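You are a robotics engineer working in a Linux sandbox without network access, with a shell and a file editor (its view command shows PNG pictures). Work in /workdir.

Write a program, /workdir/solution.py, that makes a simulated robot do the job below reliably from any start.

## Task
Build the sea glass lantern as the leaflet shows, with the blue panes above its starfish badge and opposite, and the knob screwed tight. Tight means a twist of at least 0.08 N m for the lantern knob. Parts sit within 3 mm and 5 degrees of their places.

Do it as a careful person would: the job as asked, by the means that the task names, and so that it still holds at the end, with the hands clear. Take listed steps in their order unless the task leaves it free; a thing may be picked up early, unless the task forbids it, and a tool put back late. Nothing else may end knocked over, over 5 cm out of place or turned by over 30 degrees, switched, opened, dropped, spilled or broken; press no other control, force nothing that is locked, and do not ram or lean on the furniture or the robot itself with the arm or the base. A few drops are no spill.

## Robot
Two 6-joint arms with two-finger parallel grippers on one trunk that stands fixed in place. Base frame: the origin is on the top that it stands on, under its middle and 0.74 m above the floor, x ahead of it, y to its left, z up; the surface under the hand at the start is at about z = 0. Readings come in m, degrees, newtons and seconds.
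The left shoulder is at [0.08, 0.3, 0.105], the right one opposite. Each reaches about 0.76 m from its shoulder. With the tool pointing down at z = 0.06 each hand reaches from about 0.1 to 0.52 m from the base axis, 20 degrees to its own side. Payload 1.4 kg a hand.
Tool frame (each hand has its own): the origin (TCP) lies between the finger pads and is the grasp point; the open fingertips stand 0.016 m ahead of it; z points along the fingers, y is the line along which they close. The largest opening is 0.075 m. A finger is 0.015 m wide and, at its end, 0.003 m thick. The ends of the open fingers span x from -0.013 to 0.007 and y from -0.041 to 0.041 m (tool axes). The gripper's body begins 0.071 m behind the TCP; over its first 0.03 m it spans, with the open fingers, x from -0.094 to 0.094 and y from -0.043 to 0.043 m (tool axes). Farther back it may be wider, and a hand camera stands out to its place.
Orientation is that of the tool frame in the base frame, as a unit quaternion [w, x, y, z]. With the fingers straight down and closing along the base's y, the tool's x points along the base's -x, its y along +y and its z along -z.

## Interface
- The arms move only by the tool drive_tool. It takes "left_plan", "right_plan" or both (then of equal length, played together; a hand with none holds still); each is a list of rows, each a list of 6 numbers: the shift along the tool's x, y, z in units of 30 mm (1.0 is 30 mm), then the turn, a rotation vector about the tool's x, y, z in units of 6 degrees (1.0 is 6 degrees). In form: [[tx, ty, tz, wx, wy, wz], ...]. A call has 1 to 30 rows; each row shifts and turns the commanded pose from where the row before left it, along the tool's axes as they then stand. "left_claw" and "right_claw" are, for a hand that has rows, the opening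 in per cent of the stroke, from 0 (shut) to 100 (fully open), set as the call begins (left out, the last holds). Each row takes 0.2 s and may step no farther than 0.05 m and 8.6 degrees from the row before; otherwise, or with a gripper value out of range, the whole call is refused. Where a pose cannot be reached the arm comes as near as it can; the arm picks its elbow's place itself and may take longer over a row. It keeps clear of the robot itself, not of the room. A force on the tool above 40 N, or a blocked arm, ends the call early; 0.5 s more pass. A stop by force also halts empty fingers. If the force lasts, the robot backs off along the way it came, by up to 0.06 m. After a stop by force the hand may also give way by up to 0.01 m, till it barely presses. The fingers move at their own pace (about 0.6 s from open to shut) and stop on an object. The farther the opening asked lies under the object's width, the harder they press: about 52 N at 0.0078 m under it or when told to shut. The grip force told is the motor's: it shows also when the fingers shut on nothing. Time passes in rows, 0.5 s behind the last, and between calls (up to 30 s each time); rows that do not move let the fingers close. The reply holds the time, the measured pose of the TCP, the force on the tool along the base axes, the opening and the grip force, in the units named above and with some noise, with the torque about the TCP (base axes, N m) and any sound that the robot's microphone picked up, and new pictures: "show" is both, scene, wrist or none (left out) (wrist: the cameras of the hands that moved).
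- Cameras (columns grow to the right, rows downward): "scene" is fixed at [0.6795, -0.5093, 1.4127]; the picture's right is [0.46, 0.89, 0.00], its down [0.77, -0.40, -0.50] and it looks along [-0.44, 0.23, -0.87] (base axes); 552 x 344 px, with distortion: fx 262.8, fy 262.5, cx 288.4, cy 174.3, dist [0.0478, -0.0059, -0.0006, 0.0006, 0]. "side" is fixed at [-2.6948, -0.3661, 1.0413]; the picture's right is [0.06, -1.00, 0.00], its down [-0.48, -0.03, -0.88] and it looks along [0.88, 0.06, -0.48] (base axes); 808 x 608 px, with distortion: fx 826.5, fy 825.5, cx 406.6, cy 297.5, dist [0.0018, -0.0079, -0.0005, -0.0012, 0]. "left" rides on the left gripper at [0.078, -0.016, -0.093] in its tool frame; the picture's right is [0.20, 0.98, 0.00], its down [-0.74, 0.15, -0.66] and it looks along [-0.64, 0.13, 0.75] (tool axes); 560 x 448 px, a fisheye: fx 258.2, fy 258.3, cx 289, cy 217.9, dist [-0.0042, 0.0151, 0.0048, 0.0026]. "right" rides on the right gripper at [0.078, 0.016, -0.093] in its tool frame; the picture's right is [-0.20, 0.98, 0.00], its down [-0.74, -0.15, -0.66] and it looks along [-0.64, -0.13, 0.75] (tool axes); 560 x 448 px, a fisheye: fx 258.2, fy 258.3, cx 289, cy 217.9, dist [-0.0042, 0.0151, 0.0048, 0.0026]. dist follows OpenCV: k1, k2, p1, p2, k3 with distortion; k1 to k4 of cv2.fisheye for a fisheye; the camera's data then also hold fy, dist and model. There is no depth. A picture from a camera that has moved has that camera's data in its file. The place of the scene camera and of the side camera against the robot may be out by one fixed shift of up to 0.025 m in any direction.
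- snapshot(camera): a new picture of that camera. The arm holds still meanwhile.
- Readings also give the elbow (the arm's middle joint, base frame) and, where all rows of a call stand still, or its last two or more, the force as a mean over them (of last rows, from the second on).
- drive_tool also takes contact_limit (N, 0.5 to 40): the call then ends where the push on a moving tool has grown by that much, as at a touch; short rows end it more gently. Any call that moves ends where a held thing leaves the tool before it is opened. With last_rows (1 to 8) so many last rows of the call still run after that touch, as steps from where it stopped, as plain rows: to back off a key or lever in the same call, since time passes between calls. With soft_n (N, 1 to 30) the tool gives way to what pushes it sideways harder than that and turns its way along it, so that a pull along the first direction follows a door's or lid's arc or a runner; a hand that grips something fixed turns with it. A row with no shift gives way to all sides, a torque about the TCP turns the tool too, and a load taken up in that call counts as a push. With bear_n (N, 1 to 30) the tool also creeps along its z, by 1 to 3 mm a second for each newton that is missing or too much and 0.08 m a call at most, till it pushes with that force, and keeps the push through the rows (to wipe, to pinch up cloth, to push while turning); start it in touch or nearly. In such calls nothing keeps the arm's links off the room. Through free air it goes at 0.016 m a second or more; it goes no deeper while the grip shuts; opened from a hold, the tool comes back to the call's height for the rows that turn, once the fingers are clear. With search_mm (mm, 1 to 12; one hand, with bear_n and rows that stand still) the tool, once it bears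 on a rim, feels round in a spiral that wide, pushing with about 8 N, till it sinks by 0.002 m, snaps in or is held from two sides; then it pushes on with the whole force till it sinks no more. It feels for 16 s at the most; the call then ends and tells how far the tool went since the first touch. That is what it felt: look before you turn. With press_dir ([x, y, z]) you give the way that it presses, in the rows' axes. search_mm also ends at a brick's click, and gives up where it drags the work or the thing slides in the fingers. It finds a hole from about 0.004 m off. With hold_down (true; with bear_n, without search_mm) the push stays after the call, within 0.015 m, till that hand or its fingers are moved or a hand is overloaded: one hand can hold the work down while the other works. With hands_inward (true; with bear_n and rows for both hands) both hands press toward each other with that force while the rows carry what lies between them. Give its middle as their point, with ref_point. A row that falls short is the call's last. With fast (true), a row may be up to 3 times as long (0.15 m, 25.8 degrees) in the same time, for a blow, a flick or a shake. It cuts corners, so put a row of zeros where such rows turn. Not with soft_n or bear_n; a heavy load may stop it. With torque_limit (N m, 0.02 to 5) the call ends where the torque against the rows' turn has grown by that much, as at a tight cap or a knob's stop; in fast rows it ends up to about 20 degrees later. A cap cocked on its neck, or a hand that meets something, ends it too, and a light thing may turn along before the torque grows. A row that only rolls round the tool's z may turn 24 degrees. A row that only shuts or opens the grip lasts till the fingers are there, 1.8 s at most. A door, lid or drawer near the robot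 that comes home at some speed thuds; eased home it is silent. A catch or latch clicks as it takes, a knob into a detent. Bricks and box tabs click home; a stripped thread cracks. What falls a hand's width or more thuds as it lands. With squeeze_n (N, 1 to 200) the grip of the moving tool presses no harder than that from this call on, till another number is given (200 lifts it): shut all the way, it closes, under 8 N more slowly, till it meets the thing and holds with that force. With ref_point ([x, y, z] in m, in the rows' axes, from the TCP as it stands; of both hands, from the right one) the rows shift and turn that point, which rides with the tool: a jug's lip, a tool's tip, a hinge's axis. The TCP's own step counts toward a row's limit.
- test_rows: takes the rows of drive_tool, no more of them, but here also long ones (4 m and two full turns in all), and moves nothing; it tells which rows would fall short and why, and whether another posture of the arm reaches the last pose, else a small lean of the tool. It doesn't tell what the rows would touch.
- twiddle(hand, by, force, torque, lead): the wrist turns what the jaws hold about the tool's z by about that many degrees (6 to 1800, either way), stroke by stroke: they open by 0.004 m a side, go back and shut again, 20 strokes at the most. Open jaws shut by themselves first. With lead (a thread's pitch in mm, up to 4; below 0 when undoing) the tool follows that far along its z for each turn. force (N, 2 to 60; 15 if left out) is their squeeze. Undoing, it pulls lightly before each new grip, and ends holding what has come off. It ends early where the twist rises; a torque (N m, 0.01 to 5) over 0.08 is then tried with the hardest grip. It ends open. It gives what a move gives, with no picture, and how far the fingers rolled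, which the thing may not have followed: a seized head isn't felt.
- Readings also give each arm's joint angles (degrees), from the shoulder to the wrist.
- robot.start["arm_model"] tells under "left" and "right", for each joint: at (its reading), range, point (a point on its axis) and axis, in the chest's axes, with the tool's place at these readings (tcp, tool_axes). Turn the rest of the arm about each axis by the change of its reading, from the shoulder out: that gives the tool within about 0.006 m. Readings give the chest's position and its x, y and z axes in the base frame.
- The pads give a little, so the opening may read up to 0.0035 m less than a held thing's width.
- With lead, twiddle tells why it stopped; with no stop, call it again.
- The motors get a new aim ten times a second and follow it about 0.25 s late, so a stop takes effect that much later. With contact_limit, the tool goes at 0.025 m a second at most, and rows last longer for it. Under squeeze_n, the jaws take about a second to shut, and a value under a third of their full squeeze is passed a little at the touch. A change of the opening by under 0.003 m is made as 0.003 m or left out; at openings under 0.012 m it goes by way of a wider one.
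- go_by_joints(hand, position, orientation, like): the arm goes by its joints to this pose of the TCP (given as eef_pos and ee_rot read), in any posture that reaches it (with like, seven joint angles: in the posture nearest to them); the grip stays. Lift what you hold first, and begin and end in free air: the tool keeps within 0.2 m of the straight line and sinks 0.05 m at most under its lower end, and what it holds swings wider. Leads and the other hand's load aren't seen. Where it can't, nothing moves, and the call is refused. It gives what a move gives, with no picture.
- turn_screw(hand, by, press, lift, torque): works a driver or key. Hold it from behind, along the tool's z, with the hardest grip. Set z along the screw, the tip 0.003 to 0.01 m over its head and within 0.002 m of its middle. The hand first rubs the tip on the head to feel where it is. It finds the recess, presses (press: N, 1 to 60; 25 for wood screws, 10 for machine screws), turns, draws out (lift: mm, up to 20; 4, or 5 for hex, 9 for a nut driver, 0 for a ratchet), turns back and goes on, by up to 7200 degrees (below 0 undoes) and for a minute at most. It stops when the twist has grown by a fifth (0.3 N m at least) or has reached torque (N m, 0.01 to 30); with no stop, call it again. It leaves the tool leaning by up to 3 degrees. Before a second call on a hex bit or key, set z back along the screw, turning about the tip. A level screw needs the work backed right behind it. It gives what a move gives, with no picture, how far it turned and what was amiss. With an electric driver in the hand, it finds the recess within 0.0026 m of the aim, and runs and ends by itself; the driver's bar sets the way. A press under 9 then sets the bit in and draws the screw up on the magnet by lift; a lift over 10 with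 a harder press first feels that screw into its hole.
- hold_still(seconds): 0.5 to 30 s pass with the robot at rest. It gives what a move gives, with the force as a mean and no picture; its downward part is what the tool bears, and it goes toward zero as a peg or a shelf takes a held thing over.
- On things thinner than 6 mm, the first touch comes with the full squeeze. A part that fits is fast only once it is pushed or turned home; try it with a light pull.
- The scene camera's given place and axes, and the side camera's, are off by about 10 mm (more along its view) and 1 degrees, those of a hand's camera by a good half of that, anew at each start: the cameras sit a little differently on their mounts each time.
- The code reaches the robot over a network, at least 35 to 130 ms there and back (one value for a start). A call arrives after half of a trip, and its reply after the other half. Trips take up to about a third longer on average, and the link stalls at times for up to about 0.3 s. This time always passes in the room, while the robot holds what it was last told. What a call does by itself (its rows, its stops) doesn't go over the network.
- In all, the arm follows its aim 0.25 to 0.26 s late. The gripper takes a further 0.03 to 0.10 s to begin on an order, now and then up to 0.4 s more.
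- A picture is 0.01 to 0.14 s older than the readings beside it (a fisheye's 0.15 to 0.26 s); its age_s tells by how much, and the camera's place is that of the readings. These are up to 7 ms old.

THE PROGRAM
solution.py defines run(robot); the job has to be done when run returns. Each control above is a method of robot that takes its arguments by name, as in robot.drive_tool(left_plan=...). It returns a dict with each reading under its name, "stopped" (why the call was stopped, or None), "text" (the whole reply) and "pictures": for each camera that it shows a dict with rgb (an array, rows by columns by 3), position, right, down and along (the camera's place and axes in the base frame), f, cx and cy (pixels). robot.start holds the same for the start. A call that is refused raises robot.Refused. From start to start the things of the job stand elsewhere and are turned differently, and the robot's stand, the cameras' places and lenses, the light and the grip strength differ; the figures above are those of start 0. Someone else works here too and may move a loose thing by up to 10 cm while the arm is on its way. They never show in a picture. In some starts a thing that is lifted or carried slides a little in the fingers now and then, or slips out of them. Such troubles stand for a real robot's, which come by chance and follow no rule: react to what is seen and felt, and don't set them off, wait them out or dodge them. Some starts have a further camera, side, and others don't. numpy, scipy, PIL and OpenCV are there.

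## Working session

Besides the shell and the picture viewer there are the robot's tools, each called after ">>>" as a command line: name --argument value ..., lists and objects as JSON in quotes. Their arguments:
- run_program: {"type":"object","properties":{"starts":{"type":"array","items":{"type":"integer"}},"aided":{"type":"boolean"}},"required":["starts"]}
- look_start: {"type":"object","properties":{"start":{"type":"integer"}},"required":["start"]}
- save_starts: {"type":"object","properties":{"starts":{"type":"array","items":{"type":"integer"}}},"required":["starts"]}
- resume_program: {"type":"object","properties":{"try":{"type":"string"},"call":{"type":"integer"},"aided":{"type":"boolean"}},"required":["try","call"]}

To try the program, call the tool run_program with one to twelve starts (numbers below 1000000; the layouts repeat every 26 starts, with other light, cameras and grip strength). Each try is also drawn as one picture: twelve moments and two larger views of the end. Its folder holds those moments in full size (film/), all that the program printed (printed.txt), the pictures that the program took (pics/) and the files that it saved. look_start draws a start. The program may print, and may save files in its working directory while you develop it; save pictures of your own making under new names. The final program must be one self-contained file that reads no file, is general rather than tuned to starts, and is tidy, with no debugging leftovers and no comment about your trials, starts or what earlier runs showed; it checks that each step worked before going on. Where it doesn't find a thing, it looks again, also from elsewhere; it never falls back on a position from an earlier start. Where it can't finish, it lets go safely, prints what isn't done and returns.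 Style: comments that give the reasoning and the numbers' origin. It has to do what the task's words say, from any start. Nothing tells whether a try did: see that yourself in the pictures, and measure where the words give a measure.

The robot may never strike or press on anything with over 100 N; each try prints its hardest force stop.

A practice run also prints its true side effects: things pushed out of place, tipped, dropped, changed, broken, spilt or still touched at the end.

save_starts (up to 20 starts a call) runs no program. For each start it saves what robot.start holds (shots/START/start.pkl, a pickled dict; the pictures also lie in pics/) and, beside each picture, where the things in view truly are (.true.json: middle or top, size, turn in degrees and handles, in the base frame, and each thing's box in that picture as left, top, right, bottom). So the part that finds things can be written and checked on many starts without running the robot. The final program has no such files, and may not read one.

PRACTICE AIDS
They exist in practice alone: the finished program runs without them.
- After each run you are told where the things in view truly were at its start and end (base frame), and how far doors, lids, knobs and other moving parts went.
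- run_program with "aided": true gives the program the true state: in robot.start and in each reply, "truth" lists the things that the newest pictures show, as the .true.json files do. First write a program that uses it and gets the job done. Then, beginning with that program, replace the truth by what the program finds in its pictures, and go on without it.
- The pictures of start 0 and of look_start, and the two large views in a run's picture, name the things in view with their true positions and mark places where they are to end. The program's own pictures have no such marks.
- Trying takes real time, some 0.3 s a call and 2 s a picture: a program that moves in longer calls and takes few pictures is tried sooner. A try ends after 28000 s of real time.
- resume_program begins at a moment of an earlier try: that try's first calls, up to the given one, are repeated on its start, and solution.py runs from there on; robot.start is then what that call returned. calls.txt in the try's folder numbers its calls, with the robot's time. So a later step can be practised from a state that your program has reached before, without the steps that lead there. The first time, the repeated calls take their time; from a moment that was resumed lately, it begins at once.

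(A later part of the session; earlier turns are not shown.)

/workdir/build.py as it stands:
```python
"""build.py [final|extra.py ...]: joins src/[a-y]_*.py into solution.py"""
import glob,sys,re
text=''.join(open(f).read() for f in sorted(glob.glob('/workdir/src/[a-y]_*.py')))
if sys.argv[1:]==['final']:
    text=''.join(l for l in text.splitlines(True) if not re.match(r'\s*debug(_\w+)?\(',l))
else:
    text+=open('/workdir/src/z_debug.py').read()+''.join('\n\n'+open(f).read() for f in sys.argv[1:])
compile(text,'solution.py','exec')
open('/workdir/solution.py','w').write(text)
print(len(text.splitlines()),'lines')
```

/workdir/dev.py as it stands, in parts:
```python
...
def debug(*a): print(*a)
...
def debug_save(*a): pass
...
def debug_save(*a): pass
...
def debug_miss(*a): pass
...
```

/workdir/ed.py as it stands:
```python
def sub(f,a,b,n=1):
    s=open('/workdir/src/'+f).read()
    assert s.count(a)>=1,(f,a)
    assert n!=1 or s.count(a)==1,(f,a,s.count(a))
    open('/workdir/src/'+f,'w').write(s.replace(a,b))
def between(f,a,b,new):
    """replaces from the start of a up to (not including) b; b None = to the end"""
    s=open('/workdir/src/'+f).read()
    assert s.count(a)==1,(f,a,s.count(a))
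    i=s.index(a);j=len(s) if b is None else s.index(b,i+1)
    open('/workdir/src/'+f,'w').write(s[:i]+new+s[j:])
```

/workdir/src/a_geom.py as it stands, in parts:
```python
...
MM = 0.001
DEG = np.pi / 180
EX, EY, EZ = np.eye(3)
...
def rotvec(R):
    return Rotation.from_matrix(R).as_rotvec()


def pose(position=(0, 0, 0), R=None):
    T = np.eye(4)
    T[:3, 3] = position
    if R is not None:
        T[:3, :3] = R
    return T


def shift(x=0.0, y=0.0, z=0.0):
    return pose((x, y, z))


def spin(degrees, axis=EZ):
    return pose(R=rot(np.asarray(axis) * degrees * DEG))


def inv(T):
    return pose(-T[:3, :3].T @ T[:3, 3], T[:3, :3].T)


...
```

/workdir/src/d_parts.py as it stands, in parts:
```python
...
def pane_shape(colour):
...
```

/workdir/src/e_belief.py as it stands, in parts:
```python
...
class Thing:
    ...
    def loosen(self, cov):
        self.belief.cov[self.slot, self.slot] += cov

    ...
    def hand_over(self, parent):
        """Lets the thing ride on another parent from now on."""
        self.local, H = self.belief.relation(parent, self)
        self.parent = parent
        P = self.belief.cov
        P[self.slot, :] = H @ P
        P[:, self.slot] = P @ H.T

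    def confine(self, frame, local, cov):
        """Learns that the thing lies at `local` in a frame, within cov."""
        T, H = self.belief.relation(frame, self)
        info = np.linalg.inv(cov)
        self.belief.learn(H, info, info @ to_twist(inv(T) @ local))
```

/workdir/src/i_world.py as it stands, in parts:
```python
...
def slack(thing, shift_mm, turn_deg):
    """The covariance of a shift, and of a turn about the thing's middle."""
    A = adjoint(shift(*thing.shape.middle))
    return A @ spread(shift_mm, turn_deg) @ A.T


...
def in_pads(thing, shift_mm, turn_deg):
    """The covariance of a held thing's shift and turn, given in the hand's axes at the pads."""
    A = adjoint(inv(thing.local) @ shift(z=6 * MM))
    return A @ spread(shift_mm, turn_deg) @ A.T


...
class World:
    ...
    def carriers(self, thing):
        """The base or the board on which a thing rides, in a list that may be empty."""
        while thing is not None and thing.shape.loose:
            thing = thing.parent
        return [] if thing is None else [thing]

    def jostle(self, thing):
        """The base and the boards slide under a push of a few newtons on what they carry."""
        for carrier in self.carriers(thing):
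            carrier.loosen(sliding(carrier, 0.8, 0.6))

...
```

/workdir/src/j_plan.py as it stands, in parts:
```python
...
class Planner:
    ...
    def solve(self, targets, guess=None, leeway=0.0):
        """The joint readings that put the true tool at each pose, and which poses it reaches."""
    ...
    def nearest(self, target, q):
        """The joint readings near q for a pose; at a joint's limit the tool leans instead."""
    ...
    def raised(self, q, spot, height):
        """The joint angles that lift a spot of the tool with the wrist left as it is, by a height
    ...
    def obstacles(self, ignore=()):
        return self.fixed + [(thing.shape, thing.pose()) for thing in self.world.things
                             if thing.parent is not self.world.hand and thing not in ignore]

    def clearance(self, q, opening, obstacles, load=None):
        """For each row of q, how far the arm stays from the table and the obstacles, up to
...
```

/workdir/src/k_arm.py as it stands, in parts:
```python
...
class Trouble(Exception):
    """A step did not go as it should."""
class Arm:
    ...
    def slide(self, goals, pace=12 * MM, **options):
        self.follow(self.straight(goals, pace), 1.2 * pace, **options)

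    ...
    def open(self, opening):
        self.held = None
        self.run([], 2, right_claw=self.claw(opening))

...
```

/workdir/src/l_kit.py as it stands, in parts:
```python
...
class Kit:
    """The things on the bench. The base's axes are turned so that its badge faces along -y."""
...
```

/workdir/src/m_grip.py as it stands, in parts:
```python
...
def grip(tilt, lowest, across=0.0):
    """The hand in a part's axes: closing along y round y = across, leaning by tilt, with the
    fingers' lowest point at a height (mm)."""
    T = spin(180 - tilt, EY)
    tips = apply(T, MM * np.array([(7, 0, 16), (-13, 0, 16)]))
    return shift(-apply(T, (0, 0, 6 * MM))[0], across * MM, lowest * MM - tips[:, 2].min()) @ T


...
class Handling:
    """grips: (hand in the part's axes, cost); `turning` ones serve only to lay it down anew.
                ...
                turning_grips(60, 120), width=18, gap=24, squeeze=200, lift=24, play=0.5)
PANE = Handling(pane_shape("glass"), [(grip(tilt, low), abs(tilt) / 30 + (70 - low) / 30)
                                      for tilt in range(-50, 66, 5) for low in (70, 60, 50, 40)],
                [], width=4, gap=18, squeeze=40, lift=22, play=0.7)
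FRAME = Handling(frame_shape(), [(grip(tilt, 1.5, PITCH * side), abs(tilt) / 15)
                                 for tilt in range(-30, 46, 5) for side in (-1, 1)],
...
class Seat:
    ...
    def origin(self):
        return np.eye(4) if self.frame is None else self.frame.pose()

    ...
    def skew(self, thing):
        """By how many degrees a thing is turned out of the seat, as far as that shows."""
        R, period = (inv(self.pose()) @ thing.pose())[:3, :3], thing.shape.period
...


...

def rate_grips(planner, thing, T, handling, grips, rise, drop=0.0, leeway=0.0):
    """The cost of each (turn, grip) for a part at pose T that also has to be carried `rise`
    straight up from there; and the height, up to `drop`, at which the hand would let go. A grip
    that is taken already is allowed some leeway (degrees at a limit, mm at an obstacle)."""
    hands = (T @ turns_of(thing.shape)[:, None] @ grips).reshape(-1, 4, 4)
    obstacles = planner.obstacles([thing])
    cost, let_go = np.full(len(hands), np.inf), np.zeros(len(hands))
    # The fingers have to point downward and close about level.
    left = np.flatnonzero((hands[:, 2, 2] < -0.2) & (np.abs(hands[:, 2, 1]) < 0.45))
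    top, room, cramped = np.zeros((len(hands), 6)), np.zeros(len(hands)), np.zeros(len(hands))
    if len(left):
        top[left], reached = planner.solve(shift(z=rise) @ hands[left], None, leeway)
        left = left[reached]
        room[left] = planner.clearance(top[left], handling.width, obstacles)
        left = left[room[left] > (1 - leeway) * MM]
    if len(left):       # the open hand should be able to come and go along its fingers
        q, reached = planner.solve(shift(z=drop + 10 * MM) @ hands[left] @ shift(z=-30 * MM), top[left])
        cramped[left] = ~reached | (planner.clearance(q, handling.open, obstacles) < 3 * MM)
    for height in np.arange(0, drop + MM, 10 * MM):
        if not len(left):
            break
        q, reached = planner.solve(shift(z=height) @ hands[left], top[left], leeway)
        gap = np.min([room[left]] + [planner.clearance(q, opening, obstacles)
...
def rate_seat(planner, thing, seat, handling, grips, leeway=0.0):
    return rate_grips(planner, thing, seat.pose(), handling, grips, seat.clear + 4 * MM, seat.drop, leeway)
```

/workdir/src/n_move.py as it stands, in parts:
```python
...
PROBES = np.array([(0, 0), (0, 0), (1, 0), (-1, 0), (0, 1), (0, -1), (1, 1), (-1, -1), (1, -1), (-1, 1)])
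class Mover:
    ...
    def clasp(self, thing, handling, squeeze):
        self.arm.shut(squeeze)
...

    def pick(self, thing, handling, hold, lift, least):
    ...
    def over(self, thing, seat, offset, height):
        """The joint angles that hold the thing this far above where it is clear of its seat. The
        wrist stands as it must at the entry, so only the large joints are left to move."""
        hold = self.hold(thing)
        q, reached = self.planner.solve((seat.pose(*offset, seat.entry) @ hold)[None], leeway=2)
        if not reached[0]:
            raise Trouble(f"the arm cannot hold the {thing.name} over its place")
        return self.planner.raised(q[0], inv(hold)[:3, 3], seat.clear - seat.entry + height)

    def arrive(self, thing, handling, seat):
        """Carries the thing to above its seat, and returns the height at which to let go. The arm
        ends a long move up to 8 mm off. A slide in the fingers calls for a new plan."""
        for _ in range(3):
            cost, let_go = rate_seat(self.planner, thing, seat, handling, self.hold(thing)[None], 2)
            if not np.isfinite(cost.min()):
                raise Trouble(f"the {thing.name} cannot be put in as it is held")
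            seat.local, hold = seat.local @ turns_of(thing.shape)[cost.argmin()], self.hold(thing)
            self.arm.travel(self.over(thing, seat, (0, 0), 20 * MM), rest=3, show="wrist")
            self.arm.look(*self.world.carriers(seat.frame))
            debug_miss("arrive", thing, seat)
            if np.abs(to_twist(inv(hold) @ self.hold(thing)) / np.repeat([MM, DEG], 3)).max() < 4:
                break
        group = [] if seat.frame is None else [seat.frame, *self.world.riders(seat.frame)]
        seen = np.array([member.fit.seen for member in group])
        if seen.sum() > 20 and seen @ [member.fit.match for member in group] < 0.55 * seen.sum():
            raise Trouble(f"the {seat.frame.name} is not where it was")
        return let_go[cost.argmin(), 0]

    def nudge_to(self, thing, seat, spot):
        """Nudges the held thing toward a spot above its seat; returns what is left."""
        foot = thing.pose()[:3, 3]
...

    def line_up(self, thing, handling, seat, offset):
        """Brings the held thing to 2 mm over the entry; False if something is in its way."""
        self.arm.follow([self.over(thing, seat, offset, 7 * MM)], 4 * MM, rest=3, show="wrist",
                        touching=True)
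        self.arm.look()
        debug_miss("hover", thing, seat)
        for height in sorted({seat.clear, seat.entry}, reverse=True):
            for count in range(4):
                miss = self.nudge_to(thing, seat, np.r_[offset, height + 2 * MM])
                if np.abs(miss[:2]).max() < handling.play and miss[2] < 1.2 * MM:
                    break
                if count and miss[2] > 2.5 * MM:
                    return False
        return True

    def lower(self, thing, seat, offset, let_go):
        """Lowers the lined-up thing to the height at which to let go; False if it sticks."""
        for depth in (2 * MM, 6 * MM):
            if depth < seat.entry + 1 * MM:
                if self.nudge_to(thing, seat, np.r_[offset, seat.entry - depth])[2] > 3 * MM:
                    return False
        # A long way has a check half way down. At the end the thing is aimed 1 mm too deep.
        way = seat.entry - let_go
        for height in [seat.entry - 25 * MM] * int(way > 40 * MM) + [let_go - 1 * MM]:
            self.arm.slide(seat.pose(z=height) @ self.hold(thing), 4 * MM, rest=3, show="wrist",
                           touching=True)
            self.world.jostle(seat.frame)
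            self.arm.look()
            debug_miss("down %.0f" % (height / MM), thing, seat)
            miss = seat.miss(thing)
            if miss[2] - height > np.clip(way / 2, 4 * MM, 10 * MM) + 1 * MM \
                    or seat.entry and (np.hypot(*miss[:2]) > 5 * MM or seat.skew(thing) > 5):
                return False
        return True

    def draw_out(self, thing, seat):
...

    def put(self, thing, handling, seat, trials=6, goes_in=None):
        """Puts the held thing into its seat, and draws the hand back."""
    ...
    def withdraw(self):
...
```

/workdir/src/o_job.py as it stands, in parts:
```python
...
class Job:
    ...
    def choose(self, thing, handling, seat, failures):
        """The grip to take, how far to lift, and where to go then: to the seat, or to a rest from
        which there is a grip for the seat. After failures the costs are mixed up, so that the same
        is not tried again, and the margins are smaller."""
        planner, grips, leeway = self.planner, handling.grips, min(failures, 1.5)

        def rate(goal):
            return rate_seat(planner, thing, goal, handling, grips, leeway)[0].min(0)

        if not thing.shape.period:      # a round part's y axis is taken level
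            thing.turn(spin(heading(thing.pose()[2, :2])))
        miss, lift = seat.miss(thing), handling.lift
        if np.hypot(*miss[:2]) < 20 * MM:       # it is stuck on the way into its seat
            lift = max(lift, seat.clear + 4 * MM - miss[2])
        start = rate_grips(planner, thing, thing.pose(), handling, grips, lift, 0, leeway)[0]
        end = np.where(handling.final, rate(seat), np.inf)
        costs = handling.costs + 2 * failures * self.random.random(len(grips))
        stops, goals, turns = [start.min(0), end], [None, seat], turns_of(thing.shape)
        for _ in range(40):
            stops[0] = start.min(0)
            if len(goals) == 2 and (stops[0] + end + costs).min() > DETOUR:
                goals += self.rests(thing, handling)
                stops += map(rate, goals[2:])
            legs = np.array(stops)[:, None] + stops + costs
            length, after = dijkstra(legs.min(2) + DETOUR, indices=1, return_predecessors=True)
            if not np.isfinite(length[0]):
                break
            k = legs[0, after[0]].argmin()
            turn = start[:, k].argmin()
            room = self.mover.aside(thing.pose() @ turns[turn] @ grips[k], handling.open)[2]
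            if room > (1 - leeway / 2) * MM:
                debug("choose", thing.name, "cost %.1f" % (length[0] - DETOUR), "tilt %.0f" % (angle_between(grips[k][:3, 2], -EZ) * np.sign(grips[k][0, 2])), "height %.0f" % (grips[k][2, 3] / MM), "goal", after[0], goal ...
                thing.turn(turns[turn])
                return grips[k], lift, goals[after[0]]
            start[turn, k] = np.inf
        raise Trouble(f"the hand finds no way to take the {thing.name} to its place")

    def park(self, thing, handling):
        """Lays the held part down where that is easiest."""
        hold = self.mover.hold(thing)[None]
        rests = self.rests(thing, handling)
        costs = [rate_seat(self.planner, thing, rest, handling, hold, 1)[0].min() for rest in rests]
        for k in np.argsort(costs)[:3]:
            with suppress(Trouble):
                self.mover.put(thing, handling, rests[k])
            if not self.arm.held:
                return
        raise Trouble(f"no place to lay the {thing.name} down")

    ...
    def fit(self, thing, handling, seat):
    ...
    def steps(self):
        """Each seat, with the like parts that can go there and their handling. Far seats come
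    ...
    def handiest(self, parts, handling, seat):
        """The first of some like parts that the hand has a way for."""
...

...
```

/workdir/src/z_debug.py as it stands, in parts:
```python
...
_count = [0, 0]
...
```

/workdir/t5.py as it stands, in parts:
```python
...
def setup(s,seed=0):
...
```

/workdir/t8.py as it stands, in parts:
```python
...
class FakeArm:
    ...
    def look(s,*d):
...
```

```bash
cd /workdir; export OMP_NUM_THREADS=1 OPENBLAS_NUM_THREADS=1; (python t5.py post,pane 2 $(seq 0 25) > v/p2.txt 2>&1 & python t5.py post,pane 3 $(seq 0 25) > v/p3.txt 2>&1; wait); for f in v/p2.txt v/p3.txt; do awk '/== layout/{L=$3} /!!/{print L, $0} /choose/{for(i=1;i<=NF;i++) if($i=="cost" && $(i+1)>17) print L, $0} /letgo (40|50)/{print L,$0}' $f | uniq | cut -c1-110; echo; done
```

```text
7       paths 2 2 room 75.0 7.8 8.3 up 20 letgo 40 t 0.3 0.5 
11    !! swapped
11    !! leeway
11 choose blue mosaic pane cost 31.8 tilt -50 height 70 goal 1 [ 0.    0.    1.    0.44 -0.14  0.03]
11       paths 2 2 room 67.5 4.7 10.3 up 20 letgo 50 t 0.8 0.4 
12       paths 2 2 room 75.0 7.8 8.3 up 20 letgo 40 t 0.3 0.5 
18       paths 2 2 room 90.0 8.3 8.3 up 20 letgo 40 t 0.4 1.2 
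20    !! swapped
20    !! leeway
20   !!! the hand finds no way to take the blue mosaic pane to its place
21    !! swapped
21    !! leeway
21 choose blue mosaic pane cost 24.3 tilt -45 height 71 goal 1 [ 0.    0.    1.    0.43 -0.14  0.03]
21       paths 2 2 room 67.5 8.3 11.9 up 20 letgo 50 t 0.5 0.4 
25    !! swapped
25    !! leeway
25 choose blue mosaic pane cost 21.8 tilt 55 height 55 goal 1 [ 0.    0.    1.    0.43 -0.13  0.03]
25       paths 2 2 room 75.0 7.8 8.3 up 20 letgo 40 t 0.7 0.6 

1       paths 2 2 room 75.0 7.8 8.3 up 20 letgo 40 t 0.3 0.5 
3       paths 2 2 room 75.0 7.8 8.3 up 20 letgo 40 t 0.3 0.5 
6       paths 2 2 room 75.0 7.8 8.3 up 20 letgo 40 t 0.3 0.4 
7    !! swapped
7    !! leeway
7   !!! the hand finds no way to take the blue mosaic pane to its place
8       paths 2 2 room 75.0 7.8 8.3 up 20 letgo 40 t 0.3 0.4 
14 choose lantern post cost 24.5 tilt 64 height 109 goal 1 [ 0.    0.    1.    0.47 -0.17  0.01]
16       paths 2 2 room 75.0 7.8 8.3 up 20 letgo 40 t 0.3 0.4 
20       paths 2 2 room 75.0 7.8 8.3 up 20 letgo 40 t 0.3 0.5 
25       paths 3 2 room 90.0 8.3 8.3 up 20 letgo 40 t 0.3 1.1 
```

```bash
cd /workdir && python - <<'E'
from ed import *
between('m_grip.py','PANE = Handling(','FRAME = Handling(','''# The far blue pane is at the end of the arm's reach; gripping it nearer the hand gains some.
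PANE = Handling(pane_shape("glass"),
                [(shift(-np.sign(tilt) * near * MM) @ grip(tilt, low), abs(tilt) / 30 + (70 - low) / 30 + near / 12)
                 for tilt in range(-50, 71, 5) for low in (70, 60, 50) for near in (0, 12, 24)],
                [], width=4, gap=18, squeeze=40, lift=22, play=0.7)
''')
sub('o_job.py','"height %.0f" % (grips[k][2, 3] / MM),','"height %.0f x %.0f" % (grips[k][2, 3] / MM, grips[k][0, 3] / MM),')
E
export OMP_NUM_THREADS=1 OPENBLAS_NUM_THREADS=1; (python t5.py blue 2 7 11 12 18 20 21 25 0 > v/p2.txt 2>&1 & python t5.py blue 3 1 3 7 8 2 4 > v/p3.txt 2>&1; wait); cat v/p2.txt v/p3.txt | grep -v "sweep\|== layout" | sed 's/goal 1.*//; s/choose blue mosaic pane//' | paste -s | sed 's/bias/\nbias/g; s/  */ /g; s/\t/ /g' | cut -c1-260
```

```text
 
bias [ 0.6 -0.3 0.1 -0.7 -1.2 1.8] base [ 0.395 -0.172]  cost 20.9 tilt -45 height 71 x 4   cost 20.9 tilt -45 height 71 x 4   paths 2 2 room 67.5 8.3 11.9 up 20 letgo 50 t 0.6 0.7   cost 7.8 tilt 35 height 67 x -3   paths 2 2 room 67.5 8.3 8.3 up 20 letgo 10 
bias [-1.6 0.5 -0.6 1.7 0.8 -4.3] base [ 0.402 -0.171]  !! swapped  !! leeway  cost 33.9 tilt -50 height 70 x 5   paths 2 2 room 67.5 4.7 10.3 up 20 letgo 50 t 1.6 0.4   cost 8.5 tilt 35 height 67 x -3   paths 2 2 room 67.5 8.3 8.3 up 20 letgo 10 t 0.6 0.4   
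bias [-0.5 -0.2 0.7 1.6 1.5 -0.5] base [ 0.405 -0.176]  cost 13.5 tilt 55 height 65 x -5   cost 13.5 tilt 55 height 65 x -5   paths 2 2 room 75.0 8.3 8.3 up 20 letgo 30 t 0.6 0.5   cost 7.7 tilt 60 height 84 x -5   paths 2 2 room 52.5 8.3 10.5 up 20 letgo 20 t
bias [ 1.5 0.1 0.4 1.2 0.3 -0.4] base [ 0.401 -0.181]  cost 13.0 tilt 55 height 65 x -5   cost 13.0 tilt 55 height 65 x -5   paths 3 2 room 75.0 8.3 8.3 up 20 letgo 30 t 0.6 0.6   cost 6.2 tilt 45 height 76 x -4   paths 2 2 room 60.0 8.3 8.3 up 20 letgo 10 t 0
bias [-0.4 0.3 0.2 0.6 2.4 0.5] base [ 0.404 -0.171]  !! swapped  !! leeway  !!! the hand finds no way to take the blue mosaic pane to its place  cost 10.9 tilt 40 height 67 x -4   paths 2 2 room 67.5 8.3 8.3 up 20 letgo 10 t 0.6 0.5   
bias [ 0.9 0.4 -0.4 0.1 1.3 0.1] base [ 0.399 -0.171]  !! swapped  !! leeway  cost 26.4 tilt -45 height 71 x 4   paths 2 2 room 67.5 8.3 11.9 up 20 letgo 50 t 1.1 0.4   cost 8.7 tilt 35 height 67 x -3   paths 2 2 room 67.5 8.3 8.3 up 20 letgo 10 t 0.6 0.5   
bias [ 1.9 -0.1 -1. -0.9 -0.2 1.1] base [ 0.396 -0.166]  !! swapped  !! leeway  cost 33.3 tilt -50 height 70 x 5   paths 2 2 room 67.5 4.7 10.3 up 20 letgo 50 t 1.5 0.5   cost 9.3 tilt 35 height 67 x -3   paths 2 2 room 67.5 8.3 8.3 up 20 letgo 10 t 0.6 0.4   
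bias [ 0.4 0.3 -0.3 1.6 1.3 0.9] base [ 0.397 -0.181]  cost 11.1 tilt 55 height 65 x -5   cost 11.1 tilt 55 height 65 x -5   paths 3 2 room 75.0 8.3 8.3 up 20 letgo 30 t 0.6 0.5   cost 5.2 tilt 45 height 86 x -4   paths 2 2 room 52.5 8.3 8.3 up 20 letgo 0 t 0.
bias [ 0.5 -0.3 -1.1 -1.1 -0.1 -4.4] base [ 0.4 -0.177]  cost 12.1 tilt 55 height 65 x -5   cost 12.1 tilt 55 height 65 x -5   paths 2 2 room 75.0 8.3 8.3 up 20 letgo 30 t 0.6 0.5   cost 6.0 tilt 55 height 85 x -5   paths 2 2 room 52.5 8.3 8.3 up 20 letgo 10 t
bias [-1. 0.3 -0.5 1.5 -0.9 4.1] base [ 0.394 -0.179]  cost 14.2 tilt 55 height 65 x -5   cost 14.2 tilt 55 height 65 x -5   paths 3 2 room 75.0 8.3 8.3 up 20 letgo 30 t 0.6 0.5   cost 6.5 tilt 35 height 67 x -3   paths 2 2 room 67.5 8.3 8.3 up 20 letgo 10 t 0
bias [-0.3 0.9 0.2 0.5 -1.3 -3.1] base [ 0.402 -0.17 ]  !! swapped  !! leeway  !!! the hand finds no way to take the blue mosaic pane to its place  cost 10.8 tilt 40 height 67 x -4   paths 2 2 room 67.5 8.3 8.3 up 20 letgo 10 t 0.6 0.4   
bias [ 1.5 0.6 -0.9 1.1 -0. 1.7] base [ 0.397 -0.173]  cost 12.1 tilt 55 height 65 x -5   cost 12.1 tilt 55 height 65 x -5   paths 3 2 room 75.0 8.3 8.3 up 20 letgo 30 t 0.6 0.5   cost 5.8 tilt 45 height 86 x -4   paths 2 2 room 52.5 8.3 8.3 up 20 letgo 0 t 0.
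bias [-0. 0.2 -1.4 0.6 -0.6 4.3] base [ 0.404 -0.173]  cost 5.4 tilt 55 height 85 x -5   cost 5.4 tilt 55 height 85 x -5   paths 2 2 room 52.5 8.3 8.3 up 20 letgo 10 t 0.8 0.4   cost 5.7 tilt 60 height 84 x -5   paths 2 2 room 52.5 8.3 10.5 up 20 letgo 20 t 0.
bias [-1.4 0.3 -0. 1.1 -0.6 -1.4] base [ 0.399 -0.245]  cost 2.4 tilt 40 height 87 x -4   cost 2.4 tilt 40 height 87 x -4   paths 2 2 room 60.0 8.3 8.3 up 20 letgo 0 t 1.0 0.5   cost 1.6 tilt 35 height 87 x -3   paths 2 2 room 60.0 8.3 8.3 up 20 letgo 0 t 1.0 
```

```bash
cd /workdir && cat > t37.py <<'E'
from t5 import *
np.set_printoptions(precision=0)
j=setup(int(sys.argv[1]),int(sys.argv[2]));pl=j.planner
st=j.steps()
for parts,h,seat in st[:6]:
    t=parts.pop(0);t.parent=seat.frame;t.local=seat.local
parts,h,seat=st[6];thing=parts[0]
print('limits',pl.limits.T)
obs=pl.obstacles([thing])
for turn in (0,180):
  for tilt in (-60,-50,-40,-30,-20,35,45,55,65,75):
    row=''
    for low,near in ((80,0),(70,0),(50,0),(70,20),(70,-20)):
        g=shift(-np.sign(tilt)*near*MM)@grip(tilt,low);H=seat.pose()@spin(turn)@g
        hs=np.array([shift(z=z*MM)@H for z in (109,70,60,50,40,30,20,10,0)])
        q,ok=pl.solve(hs,None,10)
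        c=np.minimum(pl.clearance(q,.004,obs),pl.clearance(q,.022,obs))
        sp=np.minimum(q-pl.limits[:,0],pl.limits[:,1]-q)
        good=(c>1*MM)&(sp.min(1)>0)&ok
        lowest=min([z for z,gd in zip((109,70,60,50,40,30,20,10,0),good) if gd],default=-1)
        row+=' | %s J%d%4.0f low %3d'%('ok' if ok[0] else '--',sp[0].argmin()+1,sp[0].min(),lowest) if ok.any() else ' |'+' '*18
    if row.strip(' |'): print(turn,'%4d'%tilt,row,q[0])
E
python t37.py 7 3
```

```text
   bias [-0.  1.  0.  0. -1. -3.] base [ 0. -0.]
limits [[-146.  -86.   24.  -86.   15. -116.]
 [ 170.  116.  172.   86.  165.  116.]]
0  -60  | -- J4  -8 low  40 | ok J4  -7 low  50 | ok J4  -3 low  70 | -- J4  -8 low  40 | ok J4  -2 low  60 [ 45.  30.  70.  87. 151. -78.]
0  -50  | -- J4  -7 low  30 | -- J4  -8 low  40 | ok J4  -3 low  60 | -- J4  -8 low  30 | ok J4  -4 low  40 [ 43.  29.  64.  89. 141. -82.]
0  -40  | -- J4  -7 low  20 | -- J4  -7 low  30 | ok J4  -5 low  50 | -- J4  -7 low  30 | ok J4  -7 low  30 [ 41.  29.  57.  93. 131. -86.]
0  -30  | -- J4  -7 low  10 | -- J4  -7 low  20 | -- J4  -7 low  40 | -- J4  -7 low  30 | -- J4  -7 low  20 [ 38.  31.  48.  93. 121. -89.]
0  -20  | -- J4  -7 low   0 | -- J4  -7 low  10 | -- J4  -7 low  30 | -- J4  -7 low  20 | -- J4  -7 low  10 [ 34.  36.  34.  93. 111. -93.]
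180  -20  |                   |                   | -- J3  -8 low  -1 |                   |                   [13. 48. 27. 93. 74. 65.]
180   35  | -- J3  -8 low   0 | -- J4  -7 low   0 | -- J4  -7 low   0 | -- J3  -8 low   0 | -- J4  -7 low   0 [ 29.  42.  19.  93. 126.  80.]
180   45  | -- J4  -7 low   0 | -- J4  -7 low   0 | -- J4  -7 low  10 | -- J4  -7 low  10 | -- J4  -7 low   0 [ 33.  34.  38.  93. 136.  83.]
180   55  | -- J4  -7 low   0 | -- J4  -7 low   0 | ok J4  -7 low  20 | -- J4  -7 low  20 | -- J4  -7 low   0 [ 37.  30.  49.  93. 146.  87.]
180   65  | -- J4  -7 low   0 | -- J4  -7 low  10 | -- J4  -7 low  30 | -- J4  -7 low  -1 | ok J4  -7 low  10 [ 40.  29.  56.  92. 156.  92.]
180   75  | -- J4  -7 low  -1 | -- J4  -7 low  -1 | -- J4  -8 low  -1 | -- J4  -7 low  -1 | -- J4  -8 low  -1 [ 42.  31.  61.  93. 166. 102.]
```

```bash
cd /workdir && grep -h "ST down" runs/02[456]*/log.txt | awk '{print $3}' | sort -n | uniq -c | tr '\n' ';'; grep -l "ST down [34]9" runs/02[456]*/log.txt | tr '\n' ' '; python - <<'E'
from ed import *
between('m_grip.py','# The far blue pane is at','FRAME = Handling(','''PANE = Handling(pane_shape("glass"), [(grip(tilt, low), abs(tilt) / 30 + (70 - low) / 30)
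                                      for tilt in range(-50, 66, 5) for low in range(70, 39, -5)],
                [], width=4, gap=18, squeeze=40, lift=22, play=0.7)
''')
sub('m_grip.py','''def rate_grips(planner, thing, T, handling, grips, rise, drop=0.0, leeway=0.0):
    """The cost of each (turn, grip) for a part at pose T that also has to be carried `rise`
    straight up from there; and the height, up to `drop`, at which the hand would let go. A grip
    that is taken already is allowed some leeway (degrees at a limit, mm at an obstacle)."""
''','''def rate_grips(planner, thing, T, handling, grips, leeway, rise, more=0.0, drop=0.0):
    """The cost of each (turn, grip) for a part at pose T that also has to be carried straight up
    by `rise`, and by some `more` where it may lean; and the height, up to `drop`, at which the
    hand would let go. The leeway is in degrees at a joint's limit, and in mm at an obstacle."""
''')
sub('m_grip.py','''        left = left[reached]
''','''        # Near its stretch the elbow opens by a degree for each millimetre.
        left = left[reached & (top[left, 2] > planner.limits[2, 0] - leeway + more / MM)]
''')
sub('m_grip.py','''    return rate_grips(planner, thing, seat.pose(), handling, grips, seat.clear + 4 * MM, seat.drop, leeway)''','''    return rate_grips(planner, thing, seat.pose(), handling, grips, leeway,
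                      seat.entry + 2 * MM, seat.clear - seat.entry + 2 * MM, seat.drop)''')
sub('o_job.py','handling, grips, lift, 0, leeway)','handling, grips, leeway, lift)')
E
export OMP_NUM_THREADS=1 OPENBLAS_NUM_THREADS=1; (python t5.py blue 2 7 11 12 18 20 21 25 0 > v/p2.txt 2>&1 & python t5.py blue 3 1 3 7 8 2 4 > v/p3.txt 2>&1; wait); cat v/p2.txt v/p3.txt | grep -v "sweep\|== layout" | uniq | sed 's/goal 1.*//; s/choose blue mosaic pane//; s/ t [0-9.]* [0-9.]*//; s/paths . . room//' | paste -s | sed 's/bias/\nbias/g; s/  */ /g; s/\t/ /g' | cut -c30-260
```

```text
    595 -1;     17 9;      7 19;    313 25;     12 29;    313 45;      3 49;    327 70;runs/026_start140/log.txt runs/026_start15/log.txt runs/026_start21/log.txt 
 1.8] base [ 0.395 -0.172]  cost 11.8 tilt 55 height 65 x -5   75.0 8.3 8.3 up 20 letgo 30   cost 4.8 tilt 35 height 72 x -3   60.0 8.3 6.9 up 20 letgo 0   
4.3] base [ 0.402 -0.171]  cost 16.2 tilt 50 height 56 x -5   82.5 8.3 6.2 up 20 letgo 30   cost 5.3 tilt 35 height 72 x -3   75.0 8.3 6.9 up 20 letgo 0   
0.5] base [ 0.405 -0.176]  cost 10.4 tilt 55 height 65 x -5   75.0 8.3 8.3 up 20 letgo 30   cost 6.3 tilt 60 height 84 x -5   52.5 8.3 10.5 up 20 letgo 20   
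.4] base [ 0.401 -0.181]  cost 10.1 tilt 55 height 65 x -5   75.0 8.3 8.3 up 20 letgo 30   cost 3.6 tilt 35 height 72 x -3   75.0 8.3 6.9 up 20 letgo 0   
5] base [ 0.404 -0.171]  !! swapped  !! leeway  cost 24.8 tilt -35 height 61 x 3   75.0 8.3 8.3 up 20 letgo 50   cost 6.6 tilt 35 height 62 x -3   75.0 8.3 6.9 up 20 letgo 10   
.1] base [ 0.399 -0.171]  cost 14.0 tilt 55 height 55 x -5   75.0 7.8 8.3 up 20 letgo 40   cost 9.9 tilt 60 height 69 x -5   67.5 8.3 8.3 up 20 letgo 30   
 1.1] base [ 0.396 -0.166]  cost 14.1 tilt 55 height 55 x -5   75.0 7.8 8.3 up 20 letgo 40   cost 6.0 tilt 35 height 72 x -3   60.0 8.3 6.9 up 20 letgo 0   
.9] base [ 0.397 -0.181]  cost 8.9 tilt 55 height 75 x -5   60.0 8.3 8.3 up 20 letgo 20   cost 3.2 tilt 35 height 72 x -3   75.0 8.3 6.9 up 20 letgo 0   
1 -4.4] base [ 0.4 -0.177]  cost 9.5 tilt 60 height 69 x -5   67.5 8.3 8.3 up 20 letgo 30   cost 4.0 tilt 35 height 72 x -3   52.5 8.3 6.9 up 20 letgo 0   
.1] base [ 0.394 -0.179]  cost 11.1 tilt 55 height 65 x -5   75.0 8.3 8.3 up 20 letgo 30   cost 3.8 tilt 35 height 72 x -3   75.0 8.3 6.9 up 20 letgo 0   
3.1] base [ 0.402 -0.17 ]  !! swapped  !! leeway  cost 24.4 tilt -35 height 61 x 3   75.0 8.3 8.3 up 20 letgo 50   cost 6.6 tilt 35 height 62 x -3   75.0 8.3 6.9 up 20 letgo 10   
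.7] base [ 0.397 -0.173]  cost 9.6 tilt 55 height 65 x -5   75.0 8.3 8.3 up 20 letgo 30   cost 3.5 tilt 35 height 72 x -3   75.0 8.3 6.9 up 20 letgo 0   
.3] base [ 0.404 -0.173]  cost 4.4 tilt 55 height 85 x -5   52.5 8.3 8.3 up 20 letgo 10   cost 5.7 tilt 60 height 84 x -5   52.5 8.3 10.5 up 20 letgo 20   
1.4] base [ 0.399 -0.245]  cost 1.8 tilt 40 height 87 x -4   60.0 8.3 8.3 up 20 letgo 0   cost 1.4 tilt 30 height 87 x -3   52.5 8.3 8.3 up 20 letgo 0 
```

```bash
cd /workdir && python - <<'E'
from ed import *
sub('m_grip.py','''    hand would let go. The leeway is in degrees at a joint's limit, and in mm at an obstacle."""
''','''    hand would let go. The leeway is in degrees at a joint's limit, and half as many mm."""
''')
sub('m_grip.py','(1 - leeway) * MM','(1 - leeway / 2) * MM',2)
sub('o_job.py','min(failures, 1.5)','min(failures, 3)')
sub('o_job.py','(1 - leeway / 2) * MM','(1 - leeway / 3) * MM')
sub('o_job.py','handling, hold, 1)[0].min()','handling, hold, 2)[0].min()')
sub('n_move.py','self.hold(thing)[None], 2)','self.hold(thing)[None], 4)')
sub('n_move.py','''        q, reached = self.planner.solve((seat.pose(*offset, seat.entry) @ hold)[None], leeway=2)
        if not reached[0]:
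            raise Trouble(f"the arm cannot hold the {thing.name} over its place")
        return self.planner.raised(q[0], inv(hold)[:3, 3], seat.clear - seat.entry + height)
''','''        hand = seat.pose(*offset, seat.entry) @ hold
        q, reached = self.planner.solve(hand[None], leeway=5)
        if not reached[0]:
            raise Trouble(f"the arm cannot hold the {thing.name} over its place")
        return self.planner.raised(self.planner.nearest(hand, q[0]), inv(hold)[:3, 3],
                                   seat.clear - seat.entry + height)
''')
# D
sub('n_move.py','''        self.arm.look()
        debug_miss("hover", thing, seat)''','''        self.arm.look(*self.world.carriers(seat.frame))
        debug_miss("hover", thing, seat)''')
sub('n_move.py','''                if self.nudge_to(thing, seat, np.r_[offset, seat.entry - depth])[2] > 3 * MM:
                    return False
''','''                miss = self.nudge_to(thing, seat, np.r_[offset, seat.entry - depth])
                if miss[2] > 3 * MM or np.hypot(*miss[:2]) > 4 * MM:
                    return False
''')
E
cat > exp/x12.py <<'E'
import json


def run(robot):
    job = Job(robot)
    job.kit = Kit(job.world, job.arm)
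    steps = job.steps()
    job.todo = steps[2:]
    arm, mover, world = job.arm, job.mover, job.world
    out = open("cycles.txt", "a")
    for parts, handling, seat in steps[2:8]:
        thing = job.handiest(parts, handling, seat)
        job.fit(thing, handling, seat)
        parts.remove(thing)
    debug_save(job, "blue")

    def state(thing, seat):
        R = rotvec((inv(seat.origin()) @ thing.pose())[:3, :3] @ seat.local[:3, :3].T) / DEG
        truth = arm.reply.get("truth") or []
        truth = truth["things"] if isinstance(truth, dict) else truth
        own = [t for t in truth if "green" in t["name"] and np.linalg.norm(np.subtract(t["centre"], seat.pose()[:3, 3])[:2]) < 0.03]
        return dict(call=_count[0], look=_count[1], miss=(seat.miss(thing) / MM).round(2).tolist(), turn=R.round(2).tolist(),
                    F=arm.reply.get("right_mean force", arm.reply["right_ft_force"]), w=arm.opening, grip=arm.reply["right_gripper_force"],
                    z=own[0]["centre"][2] if own else None,
                    truth=[(t["name"], t["centre"], t["yaw"], t["tilt"]) for t in truth if "post" in t["name"] or "pane" in t["name"] or "base" in t["name"]])

    def broken(s):
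        return any(n == "lantern post" and (c[2] > 0.083 or tilt > 12) for n, c, y, tilt in s["truth"])

    for k, (parts, handling, seat) in enumerate(steps[8:10]):
        thing = parts.pop(0)
        hold, lift, goal = job.choose(thing, handling, seat, 0)
        mover.pick(thing, handling, hold, lift, 0.6)
        let_go = mover.arrive(thing, handling, seat)
        for cycle in range(13):
            variant = max(cycle - 1, 0) % 3
            error = 0 if cycle == 0 else (1.4, -1.4, 1.8, -1.8)[(cycle - 1) // 3]
            corner = np.array([np.sign(mover.hold(thing)[0, 2]) * -42.5, 0, 94]) * MM
            thing.local = thing.local @ shift(*corner) @ spin(error * np.sign(corner[0]), EY) @ shift(*-corner)
            rec = dict(k=k, cycle=cycle, variant=variant, error=error)
            debug("CYCLE", k, cycle, variant, error)
            try:
                for offset in 2.5 * handling.play * PROBES[[0, 2, 3, 0]]:
                    lined = mover.line_up(thing, handling, seat, offset)
                    for depth in (2, 6) * lined:
                        miss = mover.nudge_to(thing, seat, np.r_[offset, seat.entry - depth * MM])
                        if miss[2] > 3 * MM:
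                            lined = False
                            break
                    if lined:
                        arm.slide(seat.pose(z=70 * MM) @ mover.hold(thing), 4 * MM, rest=3, show="wrist", touching=True)
                        world.jostle(seat.frame)
                        arm.look()
                        miss = seat.miss(thing)
                        lined = miss[2] < 81 * MM and np.hypot(*miss[:2]) < 5 * MM and seat.skew(thing) < 5
                    if lined:
                        break
                    rec["misses"] = rec.get("misses", 0) + 1
                    mover.draw_out(thing, seat)
                else:
                    raise Trouble("no entry")
                rec["70"] = state(thing, seat)
                if variant == 1:
                    arm.run([], 3, right_claw=0, squeeze_n=6)
                arm.slide(seat.pose(z=(12 if variant == 2 else -1) * MM) @ mover.hold(thing), 4 * MM, rest=3, show="wrist", touching=True)
                world.jostle(seat.frame)
                arm.look()
                rec["end"] = state(thing, seat)
                arm.open(handling.open)
                thing.put(seat.frame, seat.local, slack(thing, 0.5, 0.3))
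                arm.run([], 2, show="wrist")
                rec["open"] = state(thing, seat)
                thing.local = shift(z=(rec["open"]["z"] or 0.079) - 0.079) @ seat.local
                if cycle < 12:
                    arm.slide(thing.pose() @ hold_in_seat(hold, mover, thing), 4 * MM, rest=3, show="wrist", touching=True)
                    arm.look()
                    mover.clasp(thing, handling, 40)
                    thing.hand_over(world.hand)
                    arm.held, arm.grasp = thing, arm.opening
                    thing.loosen(in_pads(thing, (0.3, 1, 0.3), (1, 0.1, 1)))
                    mover.draw_out(thing, seat)
                    thing.confine(world.hand, shift(y=-thing.local[1, 3]) @ thing.local, in_pads(thing, (50, 0.2, 50), 50))
                    arm.look()
                    rec["out"] = state(thing, seat)
            except Trouble as trouble:
                debug("TROUBLE", trouble)
                rec["trouble"] = str(trouble)
            print(json.dumps(rec), file=out, flush=True)
            if "trouble" in rec or broken(rec.get("out", rec["open"])):
                debug("BROKEN")
                return
        mover.withdraw()


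def hold_in_seat(hold, mover, thing):
    return hold
E
sed -i 's/hold_in_seat(hold, mover, thing), 4/hold, 4/' exp/x12.py; python build.py exp/x12.py
```

```text
2711 lines
```

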